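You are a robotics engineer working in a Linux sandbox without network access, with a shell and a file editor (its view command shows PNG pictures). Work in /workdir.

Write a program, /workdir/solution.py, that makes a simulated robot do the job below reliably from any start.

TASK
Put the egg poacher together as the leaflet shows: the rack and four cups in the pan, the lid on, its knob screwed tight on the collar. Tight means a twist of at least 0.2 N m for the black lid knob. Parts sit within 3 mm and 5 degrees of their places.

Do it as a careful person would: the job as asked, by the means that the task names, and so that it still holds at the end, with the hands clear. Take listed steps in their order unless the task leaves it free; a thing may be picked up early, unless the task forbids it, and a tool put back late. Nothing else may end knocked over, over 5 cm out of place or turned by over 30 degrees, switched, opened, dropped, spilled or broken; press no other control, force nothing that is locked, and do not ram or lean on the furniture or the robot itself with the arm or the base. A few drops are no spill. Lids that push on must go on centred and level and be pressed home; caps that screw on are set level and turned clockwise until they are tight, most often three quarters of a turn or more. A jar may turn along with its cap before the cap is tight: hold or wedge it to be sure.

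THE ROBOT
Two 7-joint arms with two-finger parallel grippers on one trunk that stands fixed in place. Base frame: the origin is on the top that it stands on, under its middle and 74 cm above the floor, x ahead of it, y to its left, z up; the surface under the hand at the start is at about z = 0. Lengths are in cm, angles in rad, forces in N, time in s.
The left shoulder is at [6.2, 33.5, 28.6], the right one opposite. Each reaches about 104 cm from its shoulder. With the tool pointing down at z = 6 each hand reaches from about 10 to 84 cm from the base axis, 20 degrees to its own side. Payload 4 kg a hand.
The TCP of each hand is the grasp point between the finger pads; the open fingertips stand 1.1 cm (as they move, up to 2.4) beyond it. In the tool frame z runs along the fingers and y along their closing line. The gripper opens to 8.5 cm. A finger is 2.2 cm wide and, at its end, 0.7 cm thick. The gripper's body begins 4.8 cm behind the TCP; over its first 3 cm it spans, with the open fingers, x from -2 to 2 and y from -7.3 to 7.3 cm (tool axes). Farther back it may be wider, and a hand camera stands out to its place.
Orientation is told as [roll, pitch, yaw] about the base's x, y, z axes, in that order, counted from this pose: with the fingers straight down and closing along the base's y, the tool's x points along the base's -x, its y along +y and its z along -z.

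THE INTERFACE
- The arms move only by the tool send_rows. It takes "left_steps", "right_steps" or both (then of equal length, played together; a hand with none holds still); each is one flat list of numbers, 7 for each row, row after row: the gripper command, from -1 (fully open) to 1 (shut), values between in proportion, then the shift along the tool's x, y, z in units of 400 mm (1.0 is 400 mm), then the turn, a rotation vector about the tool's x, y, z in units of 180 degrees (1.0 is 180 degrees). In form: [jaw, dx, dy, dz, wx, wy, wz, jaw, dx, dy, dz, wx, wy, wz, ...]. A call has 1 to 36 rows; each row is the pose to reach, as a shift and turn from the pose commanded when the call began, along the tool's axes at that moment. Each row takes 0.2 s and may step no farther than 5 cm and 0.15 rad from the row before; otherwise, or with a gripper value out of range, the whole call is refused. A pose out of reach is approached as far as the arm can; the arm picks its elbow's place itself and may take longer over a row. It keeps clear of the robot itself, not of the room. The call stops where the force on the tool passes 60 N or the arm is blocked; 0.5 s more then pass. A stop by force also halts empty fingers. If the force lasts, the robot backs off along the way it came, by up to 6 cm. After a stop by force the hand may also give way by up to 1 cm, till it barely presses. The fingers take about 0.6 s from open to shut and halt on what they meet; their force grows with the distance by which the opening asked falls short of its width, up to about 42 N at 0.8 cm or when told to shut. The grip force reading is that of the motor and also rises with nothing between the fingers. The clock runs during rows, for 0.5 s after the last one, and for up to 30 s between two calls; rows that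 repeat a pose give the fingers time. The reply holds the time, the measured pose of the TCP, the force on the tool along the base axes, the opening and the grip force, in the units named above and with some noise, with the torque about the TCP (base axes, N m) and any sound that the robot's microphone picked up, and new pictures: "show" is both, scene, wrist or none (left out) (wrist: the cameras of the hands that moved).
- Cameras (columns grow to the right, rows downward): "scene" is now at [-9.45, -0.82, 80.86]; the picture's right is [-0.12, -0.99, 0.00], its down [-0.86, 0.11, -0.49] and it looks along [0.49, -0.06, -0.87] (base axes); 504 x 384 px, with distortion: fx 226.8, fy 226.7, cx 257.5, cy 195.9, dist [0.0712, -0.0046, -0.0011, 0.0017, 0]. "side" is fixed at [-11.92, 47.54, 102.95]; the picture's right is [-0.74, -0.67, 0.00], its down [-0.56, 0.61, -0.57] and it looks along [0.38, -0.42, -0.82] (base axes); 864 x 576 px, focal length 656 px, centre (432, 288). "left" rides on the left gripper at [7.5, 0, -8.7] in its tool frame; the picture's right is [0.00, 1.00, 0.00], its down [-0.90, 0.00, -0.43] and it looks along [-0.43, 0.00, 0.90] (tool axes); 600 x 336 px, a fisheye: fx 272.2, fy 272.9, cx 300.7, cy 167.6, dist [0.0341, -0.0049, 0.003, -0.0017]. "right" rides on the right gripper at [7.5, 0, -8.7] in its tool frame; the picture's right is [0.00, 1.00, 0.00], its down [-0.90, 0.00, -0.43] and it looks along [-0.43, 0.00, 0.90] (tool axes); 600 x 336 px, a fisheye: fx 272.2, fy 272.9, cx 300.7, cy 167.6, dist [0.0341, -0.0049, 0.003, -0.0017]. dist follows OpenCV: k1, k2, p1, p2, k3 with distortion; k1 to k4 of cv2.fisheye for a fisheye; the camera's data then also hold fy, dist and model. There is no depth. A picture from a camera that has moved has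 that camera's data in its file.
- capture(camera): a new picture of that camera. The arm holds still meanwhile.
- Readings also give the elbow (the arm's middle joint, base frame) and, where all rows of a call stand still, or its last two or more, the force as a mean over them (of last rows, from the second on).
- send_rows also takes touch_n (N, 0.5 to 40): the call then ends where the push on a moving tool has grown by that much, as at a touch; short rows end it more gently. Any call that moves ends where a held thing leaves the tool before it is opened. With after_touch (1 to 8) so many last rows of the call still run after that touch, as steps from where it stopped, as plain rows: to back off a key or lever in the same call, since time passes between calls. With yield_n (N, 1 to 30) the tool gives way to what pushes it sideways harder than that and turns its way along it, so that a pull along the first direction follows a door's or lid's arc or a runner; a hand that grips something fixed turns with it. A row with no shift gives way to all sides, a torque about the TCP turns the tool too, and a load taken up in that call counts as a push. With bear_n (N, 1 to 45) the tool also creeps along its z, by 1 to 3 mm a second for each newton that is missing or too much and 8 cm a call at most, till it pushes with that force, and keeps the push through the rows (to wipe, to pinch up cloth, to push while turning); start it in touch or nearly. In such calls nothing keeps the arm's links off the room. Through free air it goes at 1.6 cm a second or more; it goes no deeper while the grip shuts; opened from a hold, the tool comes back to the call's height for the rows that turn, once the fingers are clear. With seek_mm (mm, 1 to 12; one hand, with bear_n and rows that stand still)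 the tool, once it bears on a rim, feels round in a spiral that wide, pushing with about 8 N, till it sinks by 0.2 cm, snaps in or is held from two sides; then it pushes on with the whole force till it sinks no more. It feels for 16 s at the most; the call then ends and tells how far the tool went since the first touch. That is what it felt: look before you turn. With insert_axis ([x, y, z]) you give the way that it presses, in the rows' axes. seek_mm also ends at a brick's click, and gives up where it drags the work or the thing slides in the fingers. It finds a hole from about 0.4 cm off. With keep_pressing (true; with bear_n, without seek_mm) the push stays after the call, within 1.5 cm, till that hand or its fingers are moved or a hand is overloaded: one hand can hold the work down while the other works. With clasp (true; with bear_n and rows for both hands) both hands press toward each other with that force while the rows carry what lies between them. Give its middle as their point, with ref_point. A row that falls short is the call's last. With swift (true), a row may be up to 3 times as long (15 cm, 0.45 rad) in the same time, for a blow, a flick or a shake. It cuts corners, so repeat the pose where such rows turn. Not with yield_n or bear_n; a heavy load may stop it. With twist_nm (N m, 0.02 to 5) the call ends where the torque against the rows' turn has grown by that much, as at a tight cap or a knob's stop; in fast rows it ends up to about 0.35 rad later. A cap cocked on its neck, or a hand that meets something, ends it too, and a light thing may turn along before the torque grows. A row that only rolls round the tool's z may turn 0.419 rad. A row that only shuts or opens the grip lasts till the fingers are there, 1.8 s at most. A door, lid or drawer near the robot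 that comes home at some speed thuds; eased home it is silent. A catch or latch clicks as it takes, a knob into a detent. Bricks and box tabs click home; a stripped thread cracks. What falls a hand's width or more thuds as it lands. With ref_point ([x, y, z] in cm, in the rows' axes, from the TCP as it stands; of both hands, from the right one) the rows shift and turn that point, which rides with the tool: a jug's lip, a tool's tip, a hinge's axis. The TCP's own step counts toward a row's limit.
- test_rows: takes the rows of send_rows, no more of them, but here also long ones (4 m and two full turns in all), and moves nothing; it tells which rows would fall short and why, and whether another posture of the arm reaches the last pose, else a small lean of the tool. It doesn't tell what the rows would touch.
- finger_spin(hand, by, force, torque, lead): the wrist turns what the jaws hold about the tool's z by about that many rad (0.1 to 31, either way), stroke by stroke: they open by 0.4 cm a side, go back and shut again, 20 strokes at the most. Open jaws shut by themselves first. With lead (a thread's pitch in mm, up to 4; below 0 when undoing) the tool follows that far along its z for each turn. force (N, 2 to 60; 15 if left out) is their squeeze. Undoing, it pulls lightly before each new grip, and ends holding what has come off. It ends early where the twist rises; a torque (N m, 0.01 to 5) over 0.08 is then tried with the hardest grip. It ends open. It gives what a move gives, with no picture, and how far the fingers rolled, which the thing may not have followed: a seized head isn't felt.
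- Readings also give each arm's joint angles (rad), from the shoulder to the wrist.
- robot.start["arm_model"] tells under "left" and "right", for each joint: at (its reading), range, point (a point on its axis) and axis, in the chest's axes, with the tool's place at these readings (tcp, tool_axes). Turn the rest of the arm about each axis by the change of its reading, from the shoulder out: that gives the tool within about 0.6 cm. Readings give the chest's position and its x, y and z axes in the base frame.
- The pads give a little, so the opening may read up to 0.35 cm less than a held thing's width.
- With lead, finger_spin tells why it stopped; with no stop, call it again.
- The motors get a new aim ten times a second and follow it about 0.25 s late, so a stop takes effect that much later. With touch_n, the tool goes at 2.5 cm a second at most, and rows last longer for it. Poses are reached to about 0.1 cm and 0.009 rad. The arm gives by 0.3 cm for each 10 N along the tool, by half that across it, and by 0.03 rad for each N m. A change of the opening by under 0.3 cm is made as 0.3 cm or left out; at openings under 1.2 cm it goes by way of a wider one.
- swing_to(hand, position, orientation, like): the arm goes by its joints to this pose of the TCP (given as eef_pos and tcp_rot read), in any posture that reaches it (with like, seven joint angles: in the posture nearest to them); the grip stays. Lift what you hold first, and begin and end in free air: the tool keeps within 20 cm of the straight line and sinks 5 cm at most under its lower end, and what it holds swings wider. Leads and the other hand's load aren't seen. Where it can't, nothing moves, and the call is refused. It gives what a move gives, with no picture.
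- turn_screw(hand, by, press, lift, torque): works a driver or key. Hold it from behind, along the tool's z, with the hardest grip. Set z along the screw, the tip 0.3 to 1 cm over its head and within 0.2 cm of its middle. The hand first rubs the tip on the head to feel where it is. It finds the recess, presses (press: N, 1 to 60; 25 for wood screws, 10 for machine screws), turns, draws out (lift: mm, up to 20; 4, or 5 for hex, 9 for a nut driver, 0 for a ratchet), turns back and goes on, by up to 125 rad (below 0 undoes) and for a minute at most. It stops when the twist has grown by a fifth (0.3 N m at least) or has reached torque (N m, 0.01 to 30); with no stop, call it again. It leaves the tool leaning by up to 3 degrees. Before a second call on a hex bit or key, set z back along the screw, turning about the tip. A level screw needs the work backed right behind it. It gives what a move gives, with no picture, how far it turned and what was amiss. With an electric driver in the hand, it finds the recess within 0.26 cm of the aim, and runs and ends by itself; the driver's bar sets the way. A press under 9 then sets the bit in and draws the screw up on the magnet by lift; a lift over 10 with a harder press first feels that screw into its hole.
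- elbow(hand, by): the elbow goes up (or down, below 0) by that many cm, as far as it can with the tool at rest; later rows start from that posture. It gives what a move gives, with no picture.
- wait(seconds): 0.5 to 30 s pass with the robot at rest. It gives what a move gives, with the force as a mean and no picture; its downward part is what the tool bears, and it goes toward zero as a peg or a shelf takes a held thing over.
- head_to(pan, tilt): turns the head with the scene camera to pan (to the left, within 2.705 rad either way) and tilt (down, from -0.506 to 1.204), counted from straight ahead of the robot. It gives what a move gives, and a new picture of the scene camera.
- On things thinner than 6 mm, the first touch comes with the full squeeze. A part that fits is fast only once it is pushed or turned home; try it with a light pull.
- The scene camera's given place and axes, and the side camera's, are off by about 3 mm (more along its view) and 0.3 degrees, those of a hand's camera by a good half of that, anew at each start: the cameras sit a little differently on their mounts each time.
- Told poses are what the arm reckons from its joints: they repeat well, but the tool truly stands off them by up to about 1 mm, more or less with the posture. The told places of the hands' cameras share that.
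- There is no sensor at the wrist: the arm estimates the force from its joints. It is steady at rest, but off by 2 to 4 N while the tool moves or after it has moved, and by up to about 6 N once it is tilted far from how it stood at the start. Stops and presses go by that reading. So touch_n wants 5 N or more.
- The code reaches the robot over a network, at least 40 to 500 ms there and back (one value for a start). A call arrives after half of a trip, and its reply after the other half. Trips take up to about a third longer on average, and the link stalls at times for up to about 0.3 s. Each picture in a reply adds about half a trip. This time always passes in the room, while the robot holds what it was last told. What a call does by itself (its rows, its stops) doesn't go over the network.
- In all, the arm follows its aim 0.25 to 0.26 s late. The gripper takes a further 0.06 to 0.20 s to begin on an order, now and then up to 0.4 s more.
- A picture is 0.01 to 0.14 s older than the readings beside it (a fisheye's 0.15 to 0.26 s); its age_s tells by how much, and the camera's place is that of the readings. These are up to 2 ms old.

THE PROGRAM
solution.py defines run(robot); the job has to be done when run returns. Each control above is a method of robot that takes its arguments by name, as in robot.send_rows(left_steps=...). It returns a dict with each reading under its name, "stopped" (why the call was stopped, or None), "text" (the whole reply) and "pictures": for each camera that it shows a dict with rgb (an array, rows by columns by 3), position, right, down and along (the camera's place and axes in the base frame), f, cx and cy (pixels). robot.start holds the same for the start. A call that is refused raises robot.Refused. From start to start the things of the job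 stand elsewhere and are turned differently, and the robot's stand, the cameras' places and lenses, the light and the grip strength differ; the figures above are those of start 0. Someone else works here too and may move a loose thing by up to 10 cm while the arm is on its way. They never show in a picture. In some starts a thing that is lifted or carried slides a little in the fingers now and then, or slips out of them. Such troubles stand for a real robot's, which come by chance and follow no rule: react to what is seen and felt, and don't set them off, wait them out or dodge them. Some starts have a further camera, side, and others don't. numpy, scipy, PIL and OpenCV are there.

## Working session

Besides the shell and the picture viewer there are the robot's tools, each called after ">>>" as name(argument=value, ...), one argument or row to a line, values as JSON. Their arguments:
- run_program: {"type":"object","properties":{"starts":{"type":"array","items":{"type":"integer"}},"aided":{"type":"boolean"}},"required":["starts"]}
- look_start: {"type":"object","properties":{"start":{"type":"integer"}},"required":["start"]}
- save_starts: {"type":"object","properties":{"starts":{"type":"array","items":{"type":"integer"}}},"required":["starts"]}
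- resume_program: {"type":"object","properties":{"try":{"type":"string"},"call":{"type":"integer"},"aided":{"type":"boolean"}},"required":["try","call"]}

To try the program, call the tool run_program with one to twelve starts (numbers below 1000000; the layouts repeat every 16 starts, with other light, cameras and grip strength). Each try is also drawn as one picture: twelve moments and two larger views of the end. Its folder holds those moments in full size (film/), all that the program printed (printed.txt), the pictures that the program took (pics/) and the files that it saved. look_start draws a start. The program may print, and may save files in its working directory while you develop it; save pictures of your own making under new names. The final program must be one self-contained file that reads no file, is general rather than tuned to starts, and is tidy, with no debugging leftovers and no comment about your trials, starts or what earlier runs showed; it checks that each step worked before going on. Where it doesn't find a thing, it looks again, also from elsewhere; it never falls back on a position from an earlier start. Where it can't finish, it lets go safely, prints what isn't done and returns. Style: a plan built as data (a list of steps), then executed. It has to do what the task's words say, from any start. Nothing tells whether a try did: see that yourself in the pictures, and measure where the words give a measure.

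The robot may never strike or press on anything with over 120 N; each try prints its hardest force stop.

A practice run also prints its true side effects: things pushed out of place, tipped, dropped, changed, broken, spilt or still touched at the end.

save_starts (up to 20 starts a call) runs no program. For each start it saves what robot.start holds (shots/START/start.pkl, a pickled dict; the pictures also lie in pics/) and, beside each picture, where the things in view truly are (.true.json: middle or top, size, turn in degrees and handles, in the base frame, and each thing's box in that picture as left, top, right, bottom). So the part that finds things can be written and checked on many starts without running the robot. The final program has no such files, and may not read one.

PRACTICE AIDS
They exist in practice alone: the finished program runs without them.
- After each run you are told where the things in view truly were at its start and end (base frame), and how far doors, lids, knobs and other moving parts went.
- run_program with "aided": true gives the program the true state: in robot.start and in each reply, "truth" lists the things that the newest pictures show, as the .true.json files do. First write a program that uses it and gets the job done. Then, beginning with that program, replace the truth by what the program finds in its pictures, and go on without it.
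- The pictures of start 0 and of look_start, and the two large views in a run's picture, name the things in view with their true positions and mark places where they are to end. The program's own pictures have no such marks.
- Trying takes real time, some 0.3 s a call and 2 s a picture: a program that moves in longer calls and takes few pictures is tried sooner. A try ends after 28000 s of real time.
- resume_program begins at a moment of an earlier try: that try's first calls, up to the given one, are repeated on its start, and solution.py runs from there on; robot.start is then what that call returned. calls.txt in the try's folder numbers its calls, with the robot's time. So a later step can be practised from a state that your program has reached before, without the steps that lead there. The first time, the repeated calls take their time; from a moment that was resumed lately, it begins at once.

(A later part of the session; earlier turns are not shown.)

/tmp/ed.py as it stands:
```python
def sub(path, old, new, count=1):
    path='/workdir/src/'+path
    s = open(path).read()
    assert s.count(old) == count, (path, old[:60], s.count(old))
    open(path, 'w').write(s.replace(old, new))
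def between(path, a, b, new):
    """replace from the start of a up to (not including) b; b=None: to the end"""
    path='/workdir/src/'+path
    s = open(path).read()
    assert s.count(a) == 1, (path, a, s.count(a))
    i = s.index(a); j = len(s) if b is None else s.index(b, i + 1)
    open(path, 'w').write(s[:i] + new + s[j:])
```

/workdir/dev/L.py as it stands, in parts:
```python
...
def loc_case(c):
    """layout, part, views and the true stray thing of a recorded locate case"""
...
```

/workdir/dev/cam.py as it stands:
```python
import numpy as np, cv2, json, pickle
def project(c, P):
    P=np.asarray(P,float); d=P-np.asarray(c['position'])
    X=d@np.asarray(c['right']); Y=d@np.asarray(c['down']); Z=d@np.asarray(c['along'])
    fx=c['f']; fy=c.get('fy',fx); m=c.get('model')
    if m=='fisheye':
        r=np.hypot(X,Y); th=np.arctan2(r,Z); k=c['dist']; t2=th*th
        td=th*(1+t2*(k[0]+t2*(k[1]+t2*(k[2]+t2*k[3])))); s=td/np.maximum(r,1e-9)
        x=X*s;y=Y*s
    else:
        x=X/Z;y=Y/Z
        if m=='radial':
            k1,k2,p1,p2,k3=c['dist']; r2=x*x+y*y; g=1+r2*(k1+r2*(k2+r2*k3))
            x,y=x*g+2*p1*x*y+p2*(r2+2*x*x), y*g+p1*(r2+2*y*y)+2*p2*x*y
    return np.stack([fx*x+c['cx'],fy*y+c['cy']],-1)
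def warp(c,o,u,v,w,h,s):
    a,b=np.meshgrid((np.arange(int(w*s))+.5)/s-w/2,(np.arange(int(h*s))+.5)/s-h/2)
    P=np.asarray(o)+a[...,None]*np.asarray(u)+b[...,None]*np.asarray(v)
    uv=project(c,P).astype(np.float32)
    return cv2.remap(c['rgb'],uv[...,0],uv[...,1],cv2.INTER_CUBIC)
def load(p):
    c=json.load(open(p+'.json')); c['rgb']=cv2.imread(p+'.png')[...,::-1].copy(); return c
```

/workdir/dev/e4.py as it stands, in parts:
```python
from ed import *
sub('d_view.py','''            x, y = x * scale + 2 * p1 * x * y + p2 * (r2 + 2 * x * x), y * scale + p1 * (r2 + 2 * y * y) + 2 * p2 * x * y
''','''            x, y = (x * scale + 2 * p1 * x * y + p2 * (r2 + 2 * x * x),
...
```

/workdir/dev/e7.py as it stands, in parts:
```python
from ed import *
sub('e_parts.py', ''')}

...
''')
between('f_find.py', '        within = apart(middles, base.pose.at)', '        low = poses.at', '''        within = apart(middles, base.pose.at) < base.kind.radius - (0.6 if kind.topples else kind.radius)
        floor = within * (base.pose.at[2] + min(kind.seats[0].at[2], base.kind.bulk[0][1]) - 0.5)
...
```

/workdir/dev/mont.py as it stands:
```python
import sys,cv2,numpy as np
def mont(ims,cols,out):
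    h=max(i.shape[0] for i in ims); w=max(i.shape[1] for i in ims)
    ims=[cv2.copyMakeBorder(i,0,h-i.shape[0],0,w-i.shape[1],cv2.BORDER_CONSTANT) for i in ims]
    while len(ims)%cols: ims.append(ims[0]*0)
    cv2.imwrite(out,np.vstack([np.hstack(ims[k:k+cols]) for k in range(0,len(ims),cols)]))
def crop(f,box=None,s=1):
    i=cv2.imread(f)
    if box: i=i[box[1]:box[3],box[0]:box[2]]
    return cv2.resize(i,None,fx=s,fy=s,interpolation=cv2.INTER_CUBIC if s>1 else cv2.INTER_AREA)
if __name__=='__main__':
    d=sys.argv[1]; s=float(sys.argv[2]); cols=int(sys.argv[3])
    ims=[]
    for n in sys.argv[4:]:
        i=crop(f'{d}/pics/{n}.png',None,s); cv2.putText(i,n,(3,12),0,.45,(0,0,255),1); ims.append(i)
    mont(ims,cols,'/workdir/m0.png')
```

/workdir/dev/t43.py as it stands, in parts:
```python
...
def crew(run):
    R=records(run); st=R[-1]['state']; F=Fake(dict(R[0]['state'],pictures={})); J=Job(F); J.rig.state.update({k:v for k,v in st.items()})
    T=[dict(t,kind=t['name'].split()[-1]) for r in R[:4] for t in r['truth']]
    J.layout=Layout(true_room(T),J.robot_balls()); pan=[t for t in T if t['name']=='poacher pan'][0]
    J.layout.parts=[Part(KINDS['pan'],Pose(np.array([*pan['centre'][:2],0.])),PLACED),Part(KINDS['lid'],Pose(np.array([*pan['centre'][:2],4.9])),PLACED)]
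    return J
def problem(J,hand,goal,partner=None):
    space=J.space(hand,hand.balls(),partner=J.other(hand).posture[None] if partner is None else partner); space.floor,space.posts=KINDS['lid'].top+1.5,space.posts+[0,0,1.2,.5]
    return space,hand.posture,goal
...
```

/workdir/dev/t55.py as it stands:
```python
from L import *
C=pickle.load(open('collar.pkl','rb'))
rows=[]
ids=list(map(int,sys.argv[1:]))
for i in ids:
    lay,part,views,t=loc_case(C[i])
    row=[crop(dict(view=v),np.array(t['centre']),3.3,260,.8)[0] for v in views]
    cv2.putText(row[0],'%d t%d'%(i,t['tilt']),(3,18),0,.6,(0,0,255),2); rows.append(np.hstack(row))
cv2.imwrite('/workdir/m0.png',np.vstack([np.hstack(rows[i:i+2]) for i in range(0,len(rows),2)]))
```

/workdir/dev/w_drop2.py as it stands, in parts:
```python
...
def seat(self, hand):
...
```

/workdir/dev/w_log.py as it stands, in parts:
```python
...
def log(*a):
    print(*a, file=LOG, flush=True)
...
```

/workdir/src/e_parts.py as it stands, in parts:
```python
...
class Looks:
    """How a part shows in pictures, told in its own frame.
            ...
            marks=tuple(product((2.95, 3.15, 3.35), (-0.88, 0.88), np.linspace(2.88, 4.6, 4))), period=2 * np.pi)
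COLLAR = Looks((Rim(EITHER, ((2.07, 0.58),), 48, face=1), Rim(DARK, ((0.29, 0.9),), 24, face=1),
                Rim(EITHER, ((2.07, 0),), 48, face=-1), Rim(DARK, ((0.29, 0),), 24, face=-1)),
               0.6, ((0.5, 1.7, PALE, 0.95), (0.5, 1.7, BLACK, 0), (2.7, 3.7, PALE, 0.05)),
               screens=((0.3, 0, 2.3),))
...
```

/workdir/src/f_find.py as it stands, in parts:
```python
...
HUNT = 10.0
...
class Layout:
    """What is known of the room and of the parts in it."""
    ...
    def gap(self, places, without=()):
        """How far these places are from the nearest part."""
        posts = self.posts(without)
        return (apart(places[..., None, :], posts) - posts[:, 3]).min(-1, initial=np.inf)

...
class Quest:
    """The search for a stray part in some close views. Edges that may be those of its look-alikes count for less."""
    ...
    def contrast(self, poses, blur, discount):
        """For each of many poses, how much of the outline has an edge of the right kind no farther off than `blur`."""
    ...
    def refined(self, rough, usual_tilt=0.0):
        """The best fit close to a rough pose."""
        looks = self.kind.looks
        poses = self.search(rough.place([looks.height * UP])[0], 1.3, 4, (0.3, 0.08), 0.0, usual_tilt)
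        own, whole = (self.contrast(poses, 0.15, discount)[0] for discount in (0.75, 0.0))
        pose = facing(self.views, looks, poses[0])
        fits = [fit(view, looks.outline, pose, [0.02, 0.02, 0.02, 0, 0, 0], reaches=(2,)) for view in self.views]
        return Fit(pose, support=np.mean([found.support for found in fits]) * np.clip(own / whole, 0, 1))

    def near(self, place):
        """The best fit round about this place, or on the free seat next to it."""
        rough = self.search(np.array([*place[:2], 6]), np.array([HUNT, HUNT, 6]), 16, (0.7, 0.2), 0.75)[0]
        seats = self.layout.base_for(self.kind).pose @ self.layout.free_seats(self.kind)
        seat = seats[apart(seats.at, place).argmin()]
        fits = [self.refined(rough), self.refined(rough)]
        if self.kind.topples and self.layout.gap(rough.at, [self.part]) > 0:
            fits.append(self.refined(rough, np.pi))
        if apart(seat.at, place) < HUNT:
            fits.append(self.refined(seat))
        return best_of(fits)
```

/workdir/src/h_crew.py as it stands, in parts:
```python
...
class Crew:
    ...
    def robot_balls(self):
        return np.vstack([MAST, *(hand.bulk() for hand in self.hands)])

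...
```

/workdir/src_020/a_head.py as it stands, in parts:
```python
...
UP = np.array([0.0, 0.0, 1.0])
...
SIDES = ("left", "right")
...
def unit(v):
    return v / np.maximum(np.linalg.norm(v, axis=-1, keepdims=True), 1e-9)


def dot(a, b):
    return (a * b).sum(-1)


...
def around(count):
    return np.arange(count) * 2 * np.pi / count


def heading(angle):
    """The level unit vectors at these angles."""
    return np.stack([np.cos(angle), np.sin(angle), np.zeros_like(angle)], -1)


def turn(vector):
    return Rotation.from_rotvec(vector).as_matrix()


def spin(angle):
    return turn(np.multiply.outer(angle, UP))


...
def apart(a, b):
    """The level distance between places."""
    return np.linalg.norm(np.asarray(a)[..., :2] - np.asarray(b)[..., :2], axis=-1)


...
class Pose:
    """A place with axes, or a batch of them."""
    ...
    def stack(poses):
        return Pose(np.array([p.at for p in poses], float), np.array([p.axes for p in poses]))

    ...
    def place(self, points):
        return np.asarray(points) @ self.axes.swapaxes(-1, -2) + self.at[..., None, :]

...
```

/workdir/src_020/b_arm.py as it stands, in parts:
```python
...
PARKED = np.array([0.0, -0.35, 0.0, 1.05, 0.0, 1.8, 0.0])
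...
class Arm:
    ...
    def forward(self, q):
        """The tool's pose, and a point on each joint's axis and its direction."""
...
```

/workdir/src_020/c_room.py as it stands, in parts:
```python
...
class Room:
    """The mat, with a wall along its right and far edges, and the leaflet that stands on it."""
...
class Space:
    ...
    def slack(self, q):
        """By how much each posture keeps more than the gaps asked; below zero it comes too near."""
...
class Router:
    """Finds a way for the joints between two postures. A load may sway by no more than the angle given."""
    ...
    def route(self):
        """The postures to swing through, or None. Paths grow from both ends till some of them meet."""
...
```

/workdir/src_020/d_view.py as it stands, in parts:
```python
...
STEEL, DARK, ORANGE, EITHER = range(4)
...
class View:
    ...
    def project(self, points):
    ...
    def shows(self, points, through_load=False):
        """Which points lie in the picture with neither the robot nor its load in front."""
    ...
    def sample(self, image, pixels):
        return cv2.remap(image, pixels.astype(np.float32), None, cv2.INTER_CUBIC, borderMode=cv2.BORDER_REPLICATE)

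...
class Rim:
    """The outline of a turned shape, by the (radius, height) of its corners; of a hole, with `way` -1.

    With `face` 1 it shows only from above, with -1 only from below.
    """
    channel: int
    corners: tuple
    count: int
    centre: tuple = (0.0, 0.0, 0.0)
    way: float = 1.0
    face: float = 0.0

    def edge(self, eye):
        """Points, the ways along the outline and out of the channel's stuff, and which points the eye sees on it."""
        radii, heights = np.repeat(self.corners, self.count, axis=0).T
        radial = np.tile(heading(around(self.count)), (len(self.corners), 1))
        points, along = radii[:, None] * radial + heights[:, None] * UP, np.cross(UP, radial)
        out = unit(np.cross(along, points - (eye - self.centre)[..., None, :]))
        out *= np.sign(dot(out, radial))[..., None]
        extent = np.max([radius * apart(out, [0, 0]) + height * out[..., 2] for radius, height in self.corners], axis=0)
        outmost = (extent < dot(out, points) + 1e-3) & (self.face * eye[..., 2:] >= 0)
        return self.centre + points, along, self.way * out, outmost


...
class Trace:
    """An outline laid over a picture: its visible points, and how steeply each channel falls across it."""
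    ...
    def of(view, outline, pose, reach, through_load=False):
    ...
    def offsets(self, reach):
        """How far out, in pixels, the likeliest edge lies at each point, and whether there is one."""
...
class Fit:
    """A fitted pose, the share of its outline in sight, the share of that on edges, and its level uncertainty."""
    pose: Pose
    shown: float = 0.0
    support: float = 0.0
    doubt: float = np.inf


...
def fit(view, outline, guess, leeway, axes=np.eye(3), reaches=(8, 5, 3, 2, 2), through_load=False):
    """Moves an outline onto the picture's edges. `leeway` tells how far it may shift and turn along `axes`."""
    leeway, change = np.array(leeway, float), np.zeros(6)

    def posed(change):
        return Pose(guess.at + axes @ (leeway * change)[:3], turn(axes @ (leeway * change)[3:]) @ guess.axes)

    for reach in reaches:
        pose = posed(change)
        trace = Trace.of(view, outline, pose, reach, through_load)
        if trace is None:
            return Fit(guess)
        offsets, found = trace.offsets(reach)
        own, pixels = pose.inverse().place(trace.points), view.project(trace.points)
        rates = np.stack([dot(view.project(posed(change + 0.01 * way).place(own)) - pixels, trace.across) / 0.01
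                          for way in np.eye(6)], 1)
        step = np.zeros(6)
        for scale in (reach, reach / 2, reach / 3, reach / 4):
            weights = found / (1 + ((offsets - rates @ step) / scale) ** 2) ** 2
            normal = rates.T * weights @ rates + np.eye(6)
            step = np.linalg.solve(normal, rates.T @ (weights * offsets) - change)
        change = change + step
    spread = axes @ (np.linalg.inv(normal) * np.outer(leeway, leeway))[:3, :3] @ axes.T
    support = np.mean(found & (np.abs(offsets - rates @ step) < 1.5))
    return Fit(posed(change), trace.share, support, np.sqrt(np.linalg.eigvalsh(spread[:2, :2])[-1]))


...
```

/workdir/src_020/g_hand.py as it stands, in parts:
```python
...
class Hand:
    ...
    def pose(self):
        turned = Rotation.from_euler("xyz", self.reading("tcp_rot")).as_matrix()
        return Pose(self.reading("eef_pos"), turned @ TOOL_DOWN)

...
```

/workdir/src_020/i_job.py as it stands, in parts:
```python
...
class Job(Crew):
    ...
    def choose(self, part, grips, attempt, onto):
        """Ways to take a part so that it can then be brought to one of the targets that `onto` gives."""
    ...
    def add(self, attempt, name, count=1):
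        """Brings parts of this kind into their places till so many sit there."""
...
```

View /workdir/m0.png

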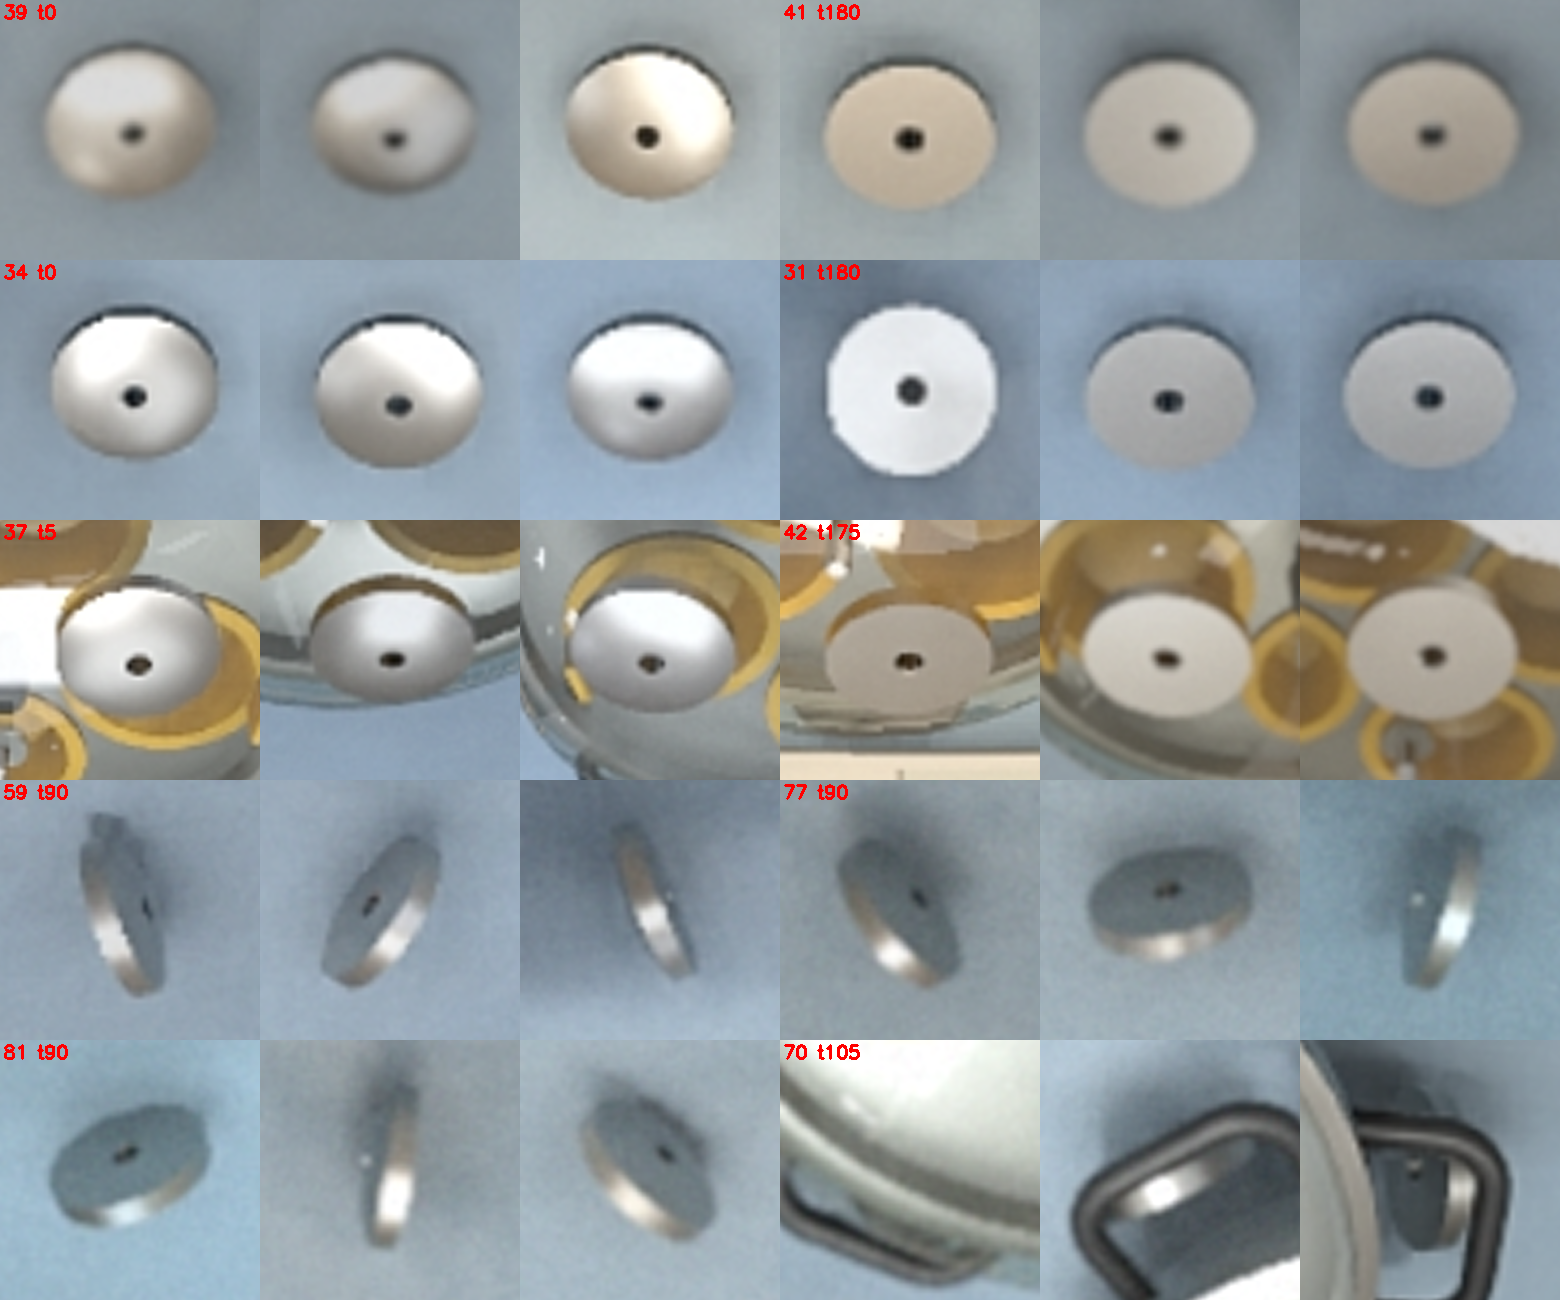

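```bash
cd /workdir/runs && cat > ../dev/slips2.py <<'EOF'
import sys,re,glob
import numpy as np
rows=[];n=0;withslip=set()
for d in sys.argv[1:]:
    try: L=open(d+'/log.txt').read().split('\n')
    except FileNotFoundError: continue
    n+=1; pan=None
    for i,l in enumerate(L):
        m=re.match(r'    track (pan|lid) true \[(.*?)\]',l)
        if m and pan is None: pan=np.array(m[2].split(),float)
        m=re.match(r'    track pan \[(.*?)\]',l)
        if m and pan is None: pan=np.array(m[1].split(),float)
        if 'slipped' in l and not any('DROPPING' in x for x in L[i-3:i]):
            kind=l.split()[3]
            m=re.match(r'(\d+) (\S+) (\w+) (\w) (\S+) .*?\[(.*?)\]',L[i-1]); at=np.array(m[6].split(),float)
            rows.append((kind,m[3],round(float(np.linalg.norm(at[:2]-pan[:2]))),round(float(at[2])),d[-3:])); withslip.add(d)
print(n,'runs',len(withslip),'with slips')
for k in ('rack','cup','lid','collar','knob'): print(k,' '.join('%s:r%d,z%d'%(r[1][:2],r[2],r[3]) for r in rows if r[0]==k))
EOF
python3 ../dev/slips2.py 01[4-9]_* 02[01]_*
```

```text
Traceback (most recent call last):
  File "/workdir/runs/../dev/slips2.py", line 15, in <module>
    m=re.match(r'(\d+) (\S+) (\w+) (\w) (\S+) .*?\[(.*?)\]',L[i-1]); at=np.array(m[6].split(),float)
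                                                                        ~~~~~~~~^^^^^^^^^^^^^^^^^^^^
ValueError: could not convert string to float: '33.91,'
```

```bash
cd /workdir/runs && sed -i "s/np.array(m\[6\].split(),float)/np.array(m[6].replace(',',' ').split(),float)/" ../dev/slips2.py && python3 ../dev/slips2.py 01[4-9]_* 02[01]_*
```

```text
90 runs 42 with slips
rack se:r32,z14 se:r32,z14 se:r38,z5 se:r40,z14 se:r40,z5 se:r40,z14 sw:r0,z14 se:r28,z5 se:r28,z5
cup sw:r18,z17 sw:r6,z17 sw:r13,z16 se:r26,z3 sw:r28,z18 sw:r30,z14 sw:r19,z17 sw:r23,z14 sw:r25,z17 sw:r19,z17 se:r26,z3 se:r23,z16 sw:r24,z16 sw:r21,z16 se:r22,z16 se:r30,z16 sw:r8,z18 se:r17,z10 sw:r24,z16 sw:r32,z17 se:r21,z8 se:r26,z10 sw:r23,z17 se:r37,z20 sw:r24,z17 se:r23,z17 se:r54,z16 se:r30,z6 se:r22,z8 se:r22,z16 se:r23,z16 se:r9,z12 sw:r33,z16 sw:r32,z16 se:r19,z10 se:r21,z8 se:r52,z8 sw:r50,z16 se:r19,z17
lid se:r26,z9 se:r31,z18 se:r31,z9 se:r42,z18
collar sw:r26,z15 sw:r34,z15 sw:r20,z17 se:r26,z3 sw:r18,z15 se:r25,z10 se:r34,z4 se:r36,z4 se:r36,z13 sw:r32,z15 se:r33,z13 se:r38,z13 se:r0,z12 sw:r34,z14 sw:r19,z17 se:r21,z3 sw:r33,z14 sw:r15,z17 se:r24,z13 se:r36,z4
knob se:r31,z12 sw:r38,z12 sw:r37,z14 se:r42,z14 sw:r25,z15 sw:r34,z14 sw:r27,z13
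```

```bash
cd /workdir/dev && export OMP_NUM_THREADS=1 OPENBLAS_NUM_THREADS=1 && cat > t56.py <<'EOF'
from L import *
C=pickle.load(open('collar.pkl','rb')); out={0:[],180:[]}
ring=np.vstack([r*heading(around(16)) for r in (0.9,1.4)])
for i,c in enumerate(C):
    lay,part,views,t=loc_case(c)
    if 20<t['tilt']<160: continue
    P=np.array(t['centre'])+0.3*UP+ring
    s=[]
    for v in views:
        g=v.sample(v.shades,v.project(P[None]))[0,:,1]; s.append(np.percentile(np.abs(g/np.median(g)-1),60) if v.shows(P).all() else np.nan)
    out[0 if t['tilt']<90 else 180].append((round(float(np.nanmedian(s)),3),i,np.round(s,3).tolist()))
print('upright lowest',*sorted(out[0])[:8],sep='\n'); print('flipped highest',*sorted(out[180])[-8:],sep='\n'); print(len(out[0]),len(out[180]))
EOF
python3 t56.py; cat t46.py | head -30; sed -n 310,316p ../runs/021_start131/log.txt | cut -c1-200
```

```text
upright lowest
(0.044, 25, [0.02800000086426735, 0.20200000703334808, 0.04399999976158142])
(0.063, 26, [0.032999999821186066, 0.1550000011920929, 0.06300000101327896])
(0.07, 84, [0.07000000029802322, 0.23600000143051147, 0.004000000189989805])
(0.124, 11, [0.26600000262260437, 0.04899999871850014, 0.12399999797344208])
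(0.128, 73, [0.02500000037252903, 0.14800000190734863, 0.12800000607967377])
(0.144, 53, [0.16200000047683716, 0.14399999380111694, 0.13500000536441803])
(0.148, 86, [0.12099999934434891, 0.14800000190734863, 0.2980000078678131])
(0.167, 88, [0.16699999570846558, 0.27000001072883606, 0.15000000596046448])
flipped highest
(0.061, 8, [0.03999999910593033, 0.06599999964237213, 0.061000000685453415])
(0.062, 7, [0.0560000017285347, 0.06199999898672104, 0.06499999761581421])
(0.063, 51, [0.0020000000949949026, 0.08900000154972076, 0.06300000101327896])
(0.066, 6, [0.06599999964237213, 0.09700000286102295, 0.04699999839067459])
(0.067, 45, [0.014999999664723873, 0.3160000145435333, 0.06700000166893005])
(0.17, 55, [0.17000000178813934, 0.08299999684095383, 0.29100000858306885])
(0.194, 57, [0.1940000057220459, 0.19900000095367432, 0.09200000017881393])
(0.221, 56, [0.10999999940395355, 0.3799999952316284, 0.22100000083446503])
54 26
# why no way for the dropped knobs of run 018
from t43 import *
import sys
def case(run,k=-1):
    R=records(run); J=crew(run)
    tag=[t for r in R for t in r['tags'] if t[0]=='locate' and t[1]=='knob'][k]
    J.layout=Layout(find_room([View(r['pic'] if not isinstance(r['pic']['rgb'],np.ndarray) or r['pic']['rgb'].ndim==3 else {**r['pic'],'rgb':cv2.imdecode(r['pic']['rgb'],1)},MAST) for r in R[:4] if r['cam'] in('scene','side')]),J.robot_balls())
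    J.layout.parts=[Part(KINDS[n],Pose(at,ax),st) for n,at,ax,st,me in tag[3]]
    p=[q for q,t in zip(J.layout.parts,tag[3]) if t[4]][0]
    T=[t for r in R[:4] for t in r['truth'] if 'leaflet' in t['name']]
    print(run,J.layout.room,T[0]['centre'],p.pose.at,p.pose.tilt,J.layout.landmark().pose.at,J.layout.parts[0].pose.yaw)
    for h in SIDES: J.rig.state[h+'_joint angles']=PARKED
    return J,p
if __name__=='__main__':
  for run,k in (('018_start94',1),('018_start86',12),('018_start86',4),('017_start75',1)):
    J,p=case(run,k)
    for att in (1,2,4):
        W=sorted(J.choose(p,p.kind.rough_grips,att,J.onto_mat),key=lambda w:w.cost)
        print(p.pose.axes[:,2])
        for w in W[:1]+[w for w in W if w.load.grip.width<3][:1]:
            g=p.pose@w.load.grasp; b=moved(hand_balls(w.load.grip.opening),g)
            print(att,len(W),w.hand.side,w.load.grip.width,'cost %.1f'%w.cost,'back',-g.axes[:,2],'closing',g.axes[:,1],'clear %.2f'%clearance(b,J.layout.posts([p])),'leaflet %.1f'%(J.layout.room.from_furniture(b[:,:3])-b[:,3]).min())
367 766.0 swing r 0.02  [47.78, -11.9, 20.69] [0.0, -0.298, -2.616] w 8.51 0.1 F [-0.9, -1.5, -1.7] Mz -0.19  
    track lid true [ 38.   -16.7    4.95] belief-true [ 0.06 -0.01 -0.05] yaw 0.0 tilt 0.0 / 0 moved [-0.04 -0.    0.  ] fits (0.87 0.80 0.02)
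    locate collar near [ 42.01 -15.28   0.  ] support 0.75 mid [ 42.08 -15.2    9.52] tilt/yaw [14. 87.] true ([42.1, -15.2, 9.6], 175, -168.0)
370 790.6 swing r 0.01  [30.34, -32.92, 67.44] [0.002, 0.642, -3.138] w 8.51 0.0 F [0.6, -2.2, -0.5] Mz 0.2  
!!!!! SETBACK no arm can get there
379 800.8 swing l 0.03  [36.14, -18.64, 20.64] [0.002, -0.3, 0.527] w 8.51 0.1 F [-1.2, 0.8, -0.9] Mz -0.07  
382 806.8 swing l 0.02  [30.37, 32.88, 67.34] [0.0, 0.64, 3.14] w 8.51 0.2 F [-1.8, 1.0, -0.5] Mz -0.16  
```

```bash
cd /workdir/dev && python3 t55.py 25 26 84 6 8 51 45 55 56 57
```

```text
(no output)
```

View /workdir/m0.png

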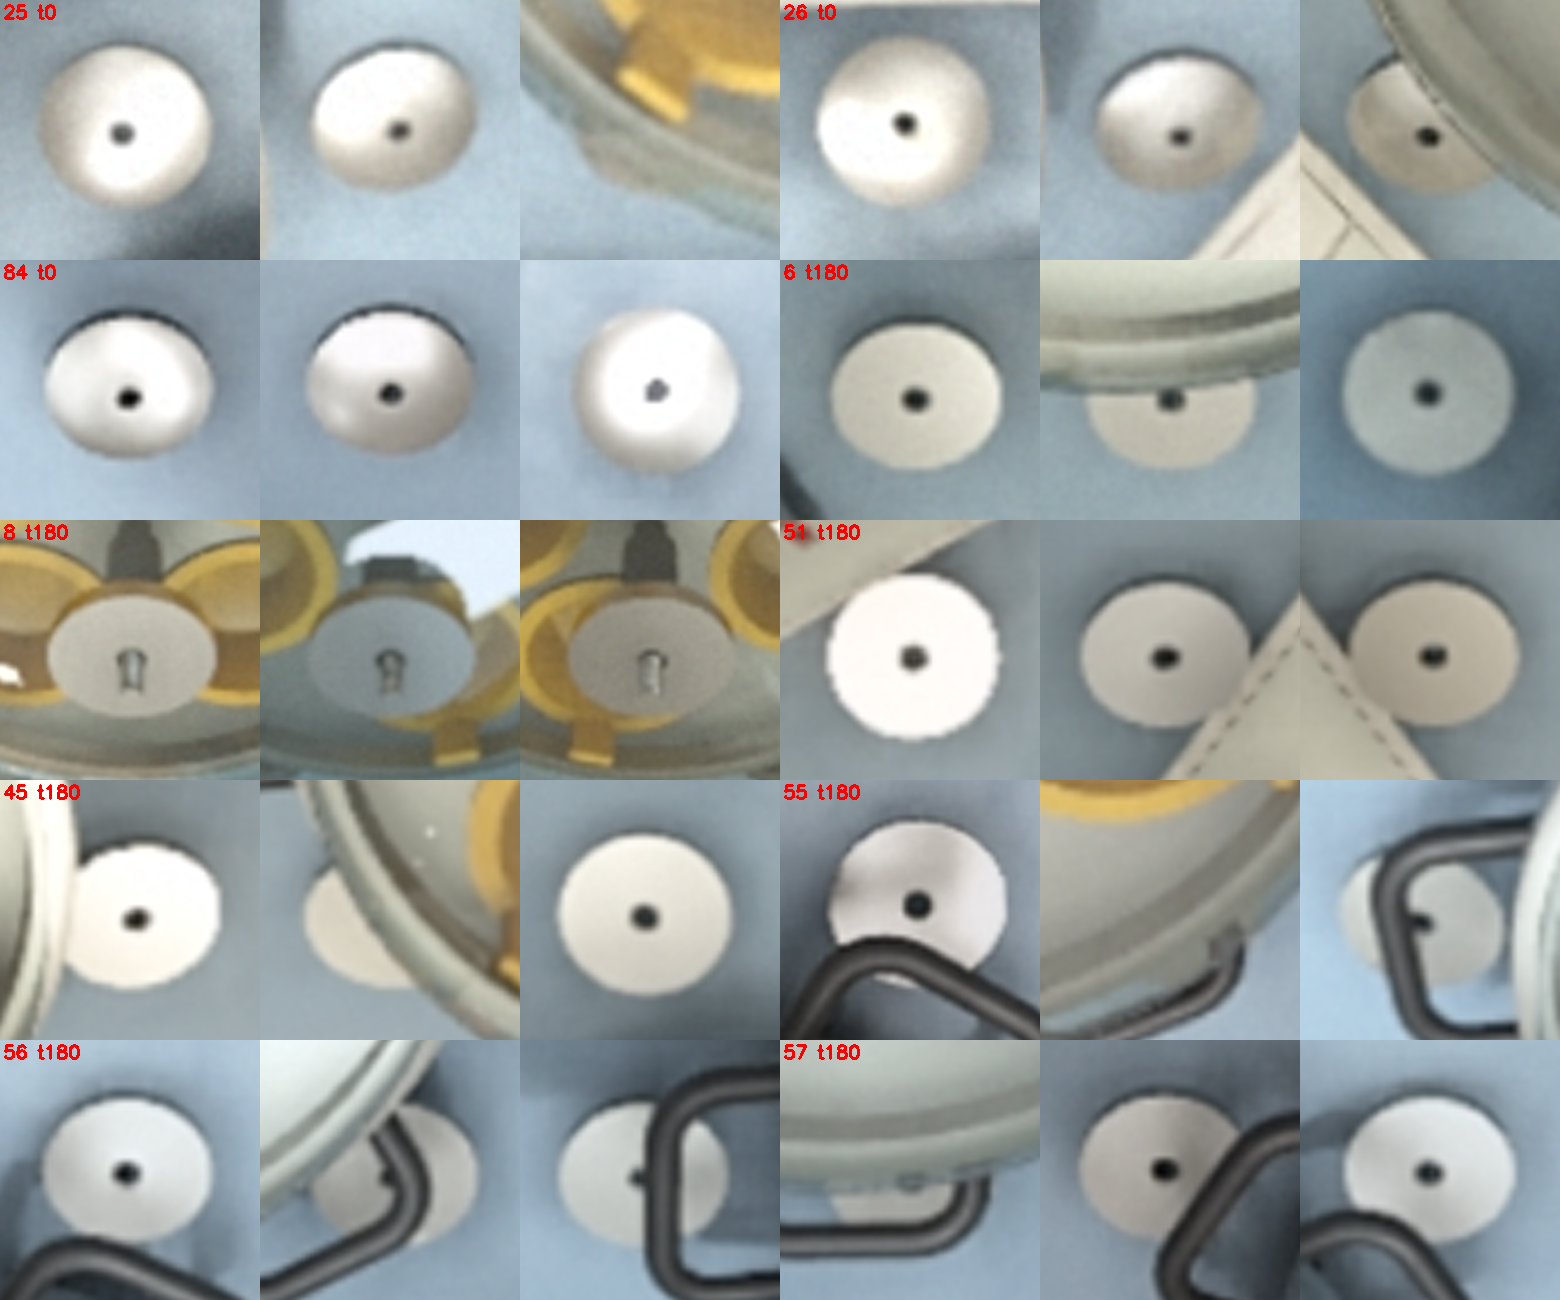

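```bash
cd /workdir/dev && export OMP_NUM_THREADS=1 OPENBLAS_NUM_THREADS=1 && cat > t57.py <<'EOF'
from L import *
C=pickle.load(open('collar.pkl','rb'))
def resid(v,pose):
    f=fit(v,COLLAR.outline,pose,[.1,.1,.1,0,0,0],reaches=(3,2,2)); t=Trace.of(v,COLLAR.outline,f.pose,2)
    if t is None: return 1.5
    o,fd=t.offsets(2); return np.mean(np.where(fd,np.minimum(np.abs(o),1.5),1.5))
for i in range(int(sys.argv[1]),len(C),2):
    c=C[i]; lay,part,views,t=loc_case(c); lay.room=Room(**c['room'])
    if 20<t['tilt']<160: continue
    q=Quest(lay,part,views,0); rough=Pose(np.array(t['centre'])-.45*UP)
    F=[q.refined(rough,u) for u in (0,np.pi)]
    s=1 if t['tilt']<90 else -1
    con=[q.contrast(Pose.stack([f.pose]),0.1,0)[0] for f in F]; res=[np.mean([resid(v,f.pose) for v in views]) for f in F]
    print(i,t['tilt'],'z%.0f'%t['centre'][2],'tilts',[int(np.degrees(f.pose.tilt)) for f in F],'sup %+.2f con %+.3f res %+.2f'%(s*(F[0].support-F[1].support),s*(con[0]-con[1]),s*(res[1]-res[0])),flush=True)
EOF
timeout 570 python3 t57.py 0 > o0 & timeout 570 python3 t57.py 1 > o1; wait; sort -n o0 o1 | paste - - | column -t -s$'\t'
```

```text
bash: column: command not found
```

```bash
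cd /workdir/dev && sort -n o0 o1 | sed 's/tilts //' | paste - -
```

```text
0 5 z10 [4, 177] sup +0.18 con +0.067 res +0.41	1 5 z10 [3, 176] sup +0.13 con +0.064 res +0.40
2 0 z10 [1, 178] sup -0.06 con +0.004 res +0.06	3 0 z0 [3, 179] sup +0.00 con +0.031 res +0.20
4 0 z0 [0, 179] sup +0.38 con +0.091 res +0.30	5 0 z0 [0, 178] sup +0.13 con +0.043 res +0.20
6 180 z0 [4, 178] sup +0.09 con +0.029 res +0.25	7 180 z0 [3, 179] sup +0.07 con +0.025 res +0.26
8 180 z10 [13, 179] sup +0.08 con +0.013 res +0.10	9 0 z0 [0, 179] sup +0.12 con +0.045 res +0.22
10 0 z0 [0, 179] sup +0.09 con +0.039 res +0.29	11 0 z0 [0, 179] sup +0.19 con +0.040 res +0.22
12 0 z0 [0, 179] sup +0.40 con +0.092 res +0.31	13 0 z0 [0, 179] sup +0.39 con +0.089 res +0.26
14 0 z0 [0, 179] sup +0.35 con +0.075 res +0.31	15 0 z0 [0, 179] sup +0.25 con +0.059 res +0.22
16 0 z0 [0, 176] sup +0.11 con +0.044 res +0.32	17 5 z10 [4, 177] sup +0.21 con +0.079 res +0.51
18 0 z0 [1, 179] sup +0.09 con +0.041 res +0.25	19 0 z0 [0, 179] sup +0.33 con +0.073 res +0.34
20 0 z10 [2, 179] sup +0.00 con +0.011 res +0.05	21 0 z0 [0, 179] sup +0.39 con +0.075 res +0.33
22 0 z0 [0, 179] sup +0.31 con +0.084 res +0.30	25 0 z0 [0, 173] sup +0.10 con +0.039 res +0.18
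26 0 z0 [0, 179] sup +0.29 con +0.050 res +0.21	27 0 z0 [4, 178] sup -0.01 con +0.005 res +0.09
28 180 z0 [2, 179] sup +0.05 con +0.025 res +0.30	29 0 z0 [1, 179] sup +0.12 con +0.040 res +0.25
30 0 z0 [6, 177] sup +0.05 con +0.002 res -0.06	31 180 z0 [5, 179] sup -0.00 con +0.019 res +0.21
32 180 z0 [5, 179] sup -0.00 con +0.020 res +0.21	33 180 z0 [4, 179] sup -0.00 con +0.018 res +0.20
34 0 z0 [3, 179] sup +0.05 con +0.028 res +0.24	35 180 z0 [5, 178] sup +0.06 con +0.020 res +0.15
36 0 z0 [1, 179] sup +0.14 con +0.034 res +0.25	37 5 z10 [4, 170] sup +0.08 con +0.043 res +0.30
38 0 z0 [0, 179] sup +0.06 con +0.045 res +0.28	39 0 z0 [0, 179] sup +0.31 con +0.076 res +0.28
40 180 z0 [4, 178] sup -0.00 con +0.014 res +0.24	41 180 z0 [2, 179] sup +0.03 con +0.016 res +0.28
42 175 z10 [14, 175] sup +0.15 con +0.055 res +0.25	43 175 z10 [9, 175] sup +0.18 con +0.073 res +0.24
44 175 z10 [13, 174] sup +0.12 con +0.031 res +0.27	45 180 z0 [7, 177] sup +0.07 con +0.006 res +0.17
46 180 z0 [5, 179] sup +0.05 con +0.020 res +0.24	47 180 z0 [2, 179] sup +0.06 con +0.018 res +0.28
48 0 z0 [0, 179] sup +0.17 con +0.054 res +0.31	49 5 z10 [4, 179] sup +0.18 con +0.053 res +0.42
50 0 z0 [0, 179] sup +0.16 con +0.055 res +0.31	51 180 z0 [4, 179] sup +0.01 con +0.026 res +0.24
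52 0 z0 [0, 179] sup +0.32 con +0.071 res +0.30	53 5 z10 [4, 176] sup +0.11 con +0.052 res +0.36
54 0 z0 [0, 179] sup +0.39 con +0.090 res +0.29	55 180 z0 [0, 179] sup +0.03 con +0.012 res +0.13
56 180 z0 [0, 179] sup -0.00 con +0.017 res +0.18	57 180 z0 [0, 176] sup -0.02 con -0.009 res +0.17
58 0 z0 [0, 178] sup +0.11 con +0.041 res +0.18	61 0 z0 [0, 179] sup +0.31 con +0.087 res +0.33
62 0 z0 [0, 179] sup +0.26 con +0.084 res +0.27	63 0 z0 [0, 179] sup +0.23 con +0.069 res +0.30
64 180 z0 [2, 179] sup +0.07 con +0.017 res +0.27	65 0 z0 [0, 179] sup +0.15 con +0.047 res +0.26
66 180 z0 [3, 179] sup +0.07 con +0.027 res +0.29	67 0 z0 [0, 179] sup +0.19 con +0.055 res +0.25
68 5 z10 [4, 175] sup +0.13 con +0.063 res +0.30	69 0 z0 [0, 179] sup +0.19 con +0.067 res +0.28
71 5 z10 [5, 179] sup +0.10 con +0.043 res +0.38	72 0 z0 [0, 179] sup +0.29 con +0.074 res +0.27
73 5 z10 [4, 174] sup +0.19 con +0.051 res +0.38	74 5 z10 [5, 176] sup +0.12 con +0.040 res +0.42
75 5 z10 [4, 174] sup +0.20 con +0.055 res +0.38	76 0 z0 [0, 179] sup +0.39 con +0.084 res +0.24
80 180 z0 [0, 179] sup -0.00 con +0.005 res +0.34	84 0 z0 [0, 179] sup +0.17 con +0.047 res +0.18
85 180 z0 [3, 179] sup +0.05 con -0.011 res +0.11	86 0 z0 [0, 179] sup +0.31 con +0.089 res +0.29
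87 180 z0 [3, 179] sup +0.04 con +0.026 res +0.22	88 0 z0 [0, 179] sup +0.09 con +0.045 res +0.24
89 180 z0 [2, 179] sup +0.08 con +0.036 res +0.26	90 0 z0 [0, 179] sup +0.08 con +0.049 res +0.30
```

```bash
cd /workdir/dev && export OMP_NUM_THREADS=1 OPENBLAS_NUM_THREADS=1 && cat > e8.py <<'EOF'
from ed import *
sub('d_view.py','''    With `face` 1 it shows only from above, with -1 only from below.
''','''    It counts only while the eye's elevation, told as its sine, lies within `seen_from`.
''')
sub('d_view.py','    face: float = 0.0\n','    seen_from: tuple = (-1.0, 1.0)\n')
sub('d_view.py','''        outmost = (extent < dot(out, points) + 1e-3) & (self.face * eye[..., 2:] >= 0)
''','''        elevation, (low, high) = unit(eye)[..., 2:], self.seen_from
        outmost = (extent < dot(out, points) + 1e-3) & (elevation >= low) & (elevation <= high)
''')
sub('d_view.py','''    """A fitted pose, the share of its outline in sight, the share of that on edges, and its level uncertainty."""
    pose: Pose
    shown: float = 0.0
    support: float = 0.0
''','''    """A fitted pose and its level uncertainty, `doubt`.

    `shown` is the share of its outline in sight, `support` the share of that on edges, `closeness` how exactly so.
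    """
    pose: Pose
    shown: float = 0.0
    support: float = 0.0
    closeness: float = 0.0
''')
sub('d_view.py','''    support = np.mean(found & (np.abs(offsets - rates @ step) < 1.5))
    return Fit(posed(change), trace.share, support, np.sqrt(np.linalg.eigvalsh(spread[:2, :2])[-1]))
''','''    close = found * np.maximum(1 - np.abs(offsets - rates @ step) / 1.5, 0)
    doubt = np.sqrt(np.linalg.eigvalsh(spread[:2, :2])[-1])
    return Fit(posed(change), trace.share, np.mean(close > 0), np.mean(close), doubt)
''')
between('e_parts.py','COLLAR = Looks(','               0.6, ((0.5','''COLLAR = Looks((Rim(EITHER, ((2.07, 0.58),), 48, seen_from=(0, 1)), Rim(DARK, ((0.29, 0.9),), 24, seen_from=(0.35, 1)),
                Rim(EITHER, ((2.07, 0),), 48, seen_from=(-1, 0)), Rim(DARK, ((0.29, 0),), 24, seen_from=(-1, -0.35)),
                Rim(EITHER, ((2.07, 0.58), (2.07, 0)), 48, seen_from=(-0.6, 0.6))),
''')
between('f_find.py','        fits = [fit(view, looks.outline, pose, [0.02','    def near(','''        fits = [fit(view, looks.outline, pose, [0.05, 0.05, 0.05, 0, 0, 0], reaches=(2, 2)) for view in self.views]
        support, closeness = np.mean([(found.support, found.closeness) for found in fits], axis=0)
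        return Fit(pose, support=support * np.clip(own / whole, 0, 1), closeness=closeness)

''')
between('f_find.py','        fits = [self.refined(rough), self.refined(rough)]',None,'''        fits = [self.refined(rough), self.refined(rough)]
        if self.kind.topples and (self.layout.gap(rough.at, [self.part]) > 0 or self.kind.onto == "lid"):
            fits.append(self.refined(rough, np.pi))
        if self.kind.topples and self.layout.gap(place, [self.part]) > 0:
            fits.append(self.refined(Pose(place), np.pi / 2))
        if apart(seat.at, place) < HUNT:
            fits.append(self.refined(seat))
        return max(fits, key=lambda found: found.support * found.closeness)
''')
EOF
python3 e8.py; cat > t58.py <<'EOF'
from L import *
C=pickle.load(open('collar.pkl','rb'))
for i in map(int,sys.argv[1:]):
    c=C[i]; lay,part,views,t=loc_case(c); lay.room=Room(**c['room']); t0=time.time()
    f=Quest(lay,part,views,0).near(c['place']); mid=f.pose.place([part.kind.top/2*UP])[0]; d=np.linalg.norm(mid-t['centre'])
    print(i,'OK ' if d<.5 and abs(np.degrees(f.pose.tilt)-t['tilt'])<9 else 'BAD','sup %.2f cl %.2f d %.2f tilt %.0f/%s place off %.1f %.0fs'%(f.support,f.closeness,d,np.degrees(f.pose.tilt),t['tilt'],apart(c['place'],t['centre']),time.time()-t0),flush=True)
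EOF
timeout 570 python3 t58.py 59 60 77 78 79 81 82 83 70 23 24 2 20 8 > o0 & timeout 570 python3 t58.py 27 30 31 32 33 40 41 42 43 55 56 57 80 85 > o1; wait; cat o0 o1
```

```text
59 OK  sup 0.73 cl 0.60 d 0.19 tilt 91/90 place off 0.9 24s
60 OK  sup 0.74 cl 0.59 d 0.36 tilt 89/90 place off 1.3 23s
77 OK  sup 0.70 cl 0.50 d 0.20 tilt 93/90 place off 0.5 23s
78 OK  sup 0.75 cl 0.53 d 0.13 tilt 87/90 place off 0.3 23s
79 OK  sup 0.73 cl 0.55 d 0.15 tilt 92/90 place off 0.5 23s
81 OK  sup 0.70 cl 0.47 d 0.09 tilt 97/90 place off 0.8 26s
82 OK  sup 0.80 cl 0.53 d 0.16 tilt 88/90 place off 0.8 29s
83 OK  sup 0.71 cl 0.48 d 0.08 tilt 96/90 place off 0.8 29s
70 BAD sup 0.54 cl 0.31 d 13.44 tilt 61/105 place off 4.7 34s
23 BAD sup 0.66 cl 0.54 d 6.12 tilt 48/90 place off 6.3 32s
24 BAD sup 0.55 cl 0.32 d 10.19 tilt 138/90 place off 3.7 39s
2 OK  sup 0.68 cl 0.42 d 0.15 tilt 1/0 place off 0.1 36s
20 OK  sup 0.72 cl 0.50 d 0.28 tilt 2/0 place off 0.5 33s
8 BAD sup 0.71 cl 0.40 d 0.30 tilt 13/180 place off 0.0 32s
27 BAD sup 0.59 cl 0.34 d 14.78 tilt 92/0 place off 3.1 23s
30 BAD sup 0.48 cl 0.31 d 13.97 tilt 128/0 place off 4.3 25s
31 OK  sup 1.00 cl 0.81 d 0.06 tilt 178/180 place off 0.7 22s
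32 OK  sup 1.00 cl 0.81 d 0.09 tilt 179/180 place off 0.1 22s
33 OK  sup 1.00 cl 0.81 d 0.09 tilt 176/180 place off 0.0 25s
40 OK  sup 1.00 cl 0.82 d 0.09 tilt 177/180 place off 0.7 25s
41 OK  sup 1.00 cl 0.84 d 0.07 tilt 179/180 place off 0.0 30s
42 OK  sup 0.91 cl 0.69 d 0.13 tilt 175/175 place off 0.1 29s
43 OK  sup 0.86 cl 0.63 d 0.13 tilt 175/175 place off 0.1 35s
55 BAD sup 0.52 cl 0.28 d 16.11 tilt 62/180 place off 8.6 33s
56 OK  sup 0.94 cl 0.70 d 0.14 tilt 179/180 place off 0.6 33s
57 BAD sup 0.54 cl 0.28 d 12.57 tilt 40/180 place off 0.2 31s
80 OK  sup 1.00 cl 0.79 d 0.19 tilt 180/180 place off 2.5 33s
85 OK  sup 0.86 cl 0.63 d 0.05 tilt 180/180 place off 8.1 34s
```

```bash
cd /workdir/dev && export OMP_NUM_THREADS=1 OPENBLAS_NUM_THREADS=1 && cat > t59.py <<'EOF'
from t43 import *
C=pickle.load(open('collar.pkl','rb'))
def ccase(i,pose=None):
    c=C[i]; J=crew(c['run']); lay,part,views,t=loc_case(c)
    J.layout=Layout(Room(**c['room']),J.robot_balls()); J.layout.parts=lay.parts
    for h in SIDES: J.rig.state[h+'_joint angles']=PARKED
    axes=spin(np.radians(t['yaw']))@turn([np.radians(t['tilt']),0,0])
    part.pose=pose or Pose(np.array(t['centre'])-.45*axes[:,2],axes)
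    return J,part
if __name__=='__main__':
    for y in (0,1.5,3):
        ax=spin(y)@turn([.24,0,0]); J,p=ccase(42,Pose(np.array([42.08,-15.2,9.52])-.45*ax[:,2],ax))
        W=sorted(J.choose(p,p.kind.rough_grips,7,J.onto_mat),key=lambda w:w.cost); print(len(W))
        for w in W[:4]:
            sp,a,b=problem(J,w.hand,w.posture); g=w.hand.arm.forward(b[None])[0][0]
            print(w.hand.side,'%.1f'%w.cost,g.at,'lean %.2f'%(np.pi-g.tilt),sp.slack(np.array([a,b])),Router(sp,a,b,np.pi).route() is not None)
EOF
python3 t59.py
```

```text
80
right 14.8 [ 42.08 -15.26  17.92] lean 0.30 [17.03  3.66] True
right 14.9 [ 42.08 -15.26  17.92] lean 0.30 [17.03  3.66] True
left 14.9 [ 42.08 -14.95  17.95] lean 0.45 [17.01  3.81] True
left 15.2 [ 42.08 -14.95  17.95] lean 0.45 [17.01  3.81] True
64
right 14.6 [ 42.14 -15.2   17.92] lean 0.30 [17.03  4.96] True
right 14.7 [ 42.14 -15.2   17.92] lean 0.30 [17.03  4.96] True
right 14.8 [ 42.3  -15.22  17.95] lean 0.45 [17.03  4.94] True
right 14.9 [ 42.14 -15.2   17.92] lean 0.30 [17.03  4.96] True
82
left 14.0 [ 42.11 -14.98  17.95] lean 0.45 [17.01  4.  ] True
left 14.2 [ 42.11 -14.98  17.95] lean 0.45 [17.01  4.  ] True
left 14.3 [ 42.11 -14.98  17.95] lean 0.45 [17.01  4.  ] True
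right 14.4 [ 42.11 -14.98  17.95] lean 0.45 [17.03  4.  ] True
```

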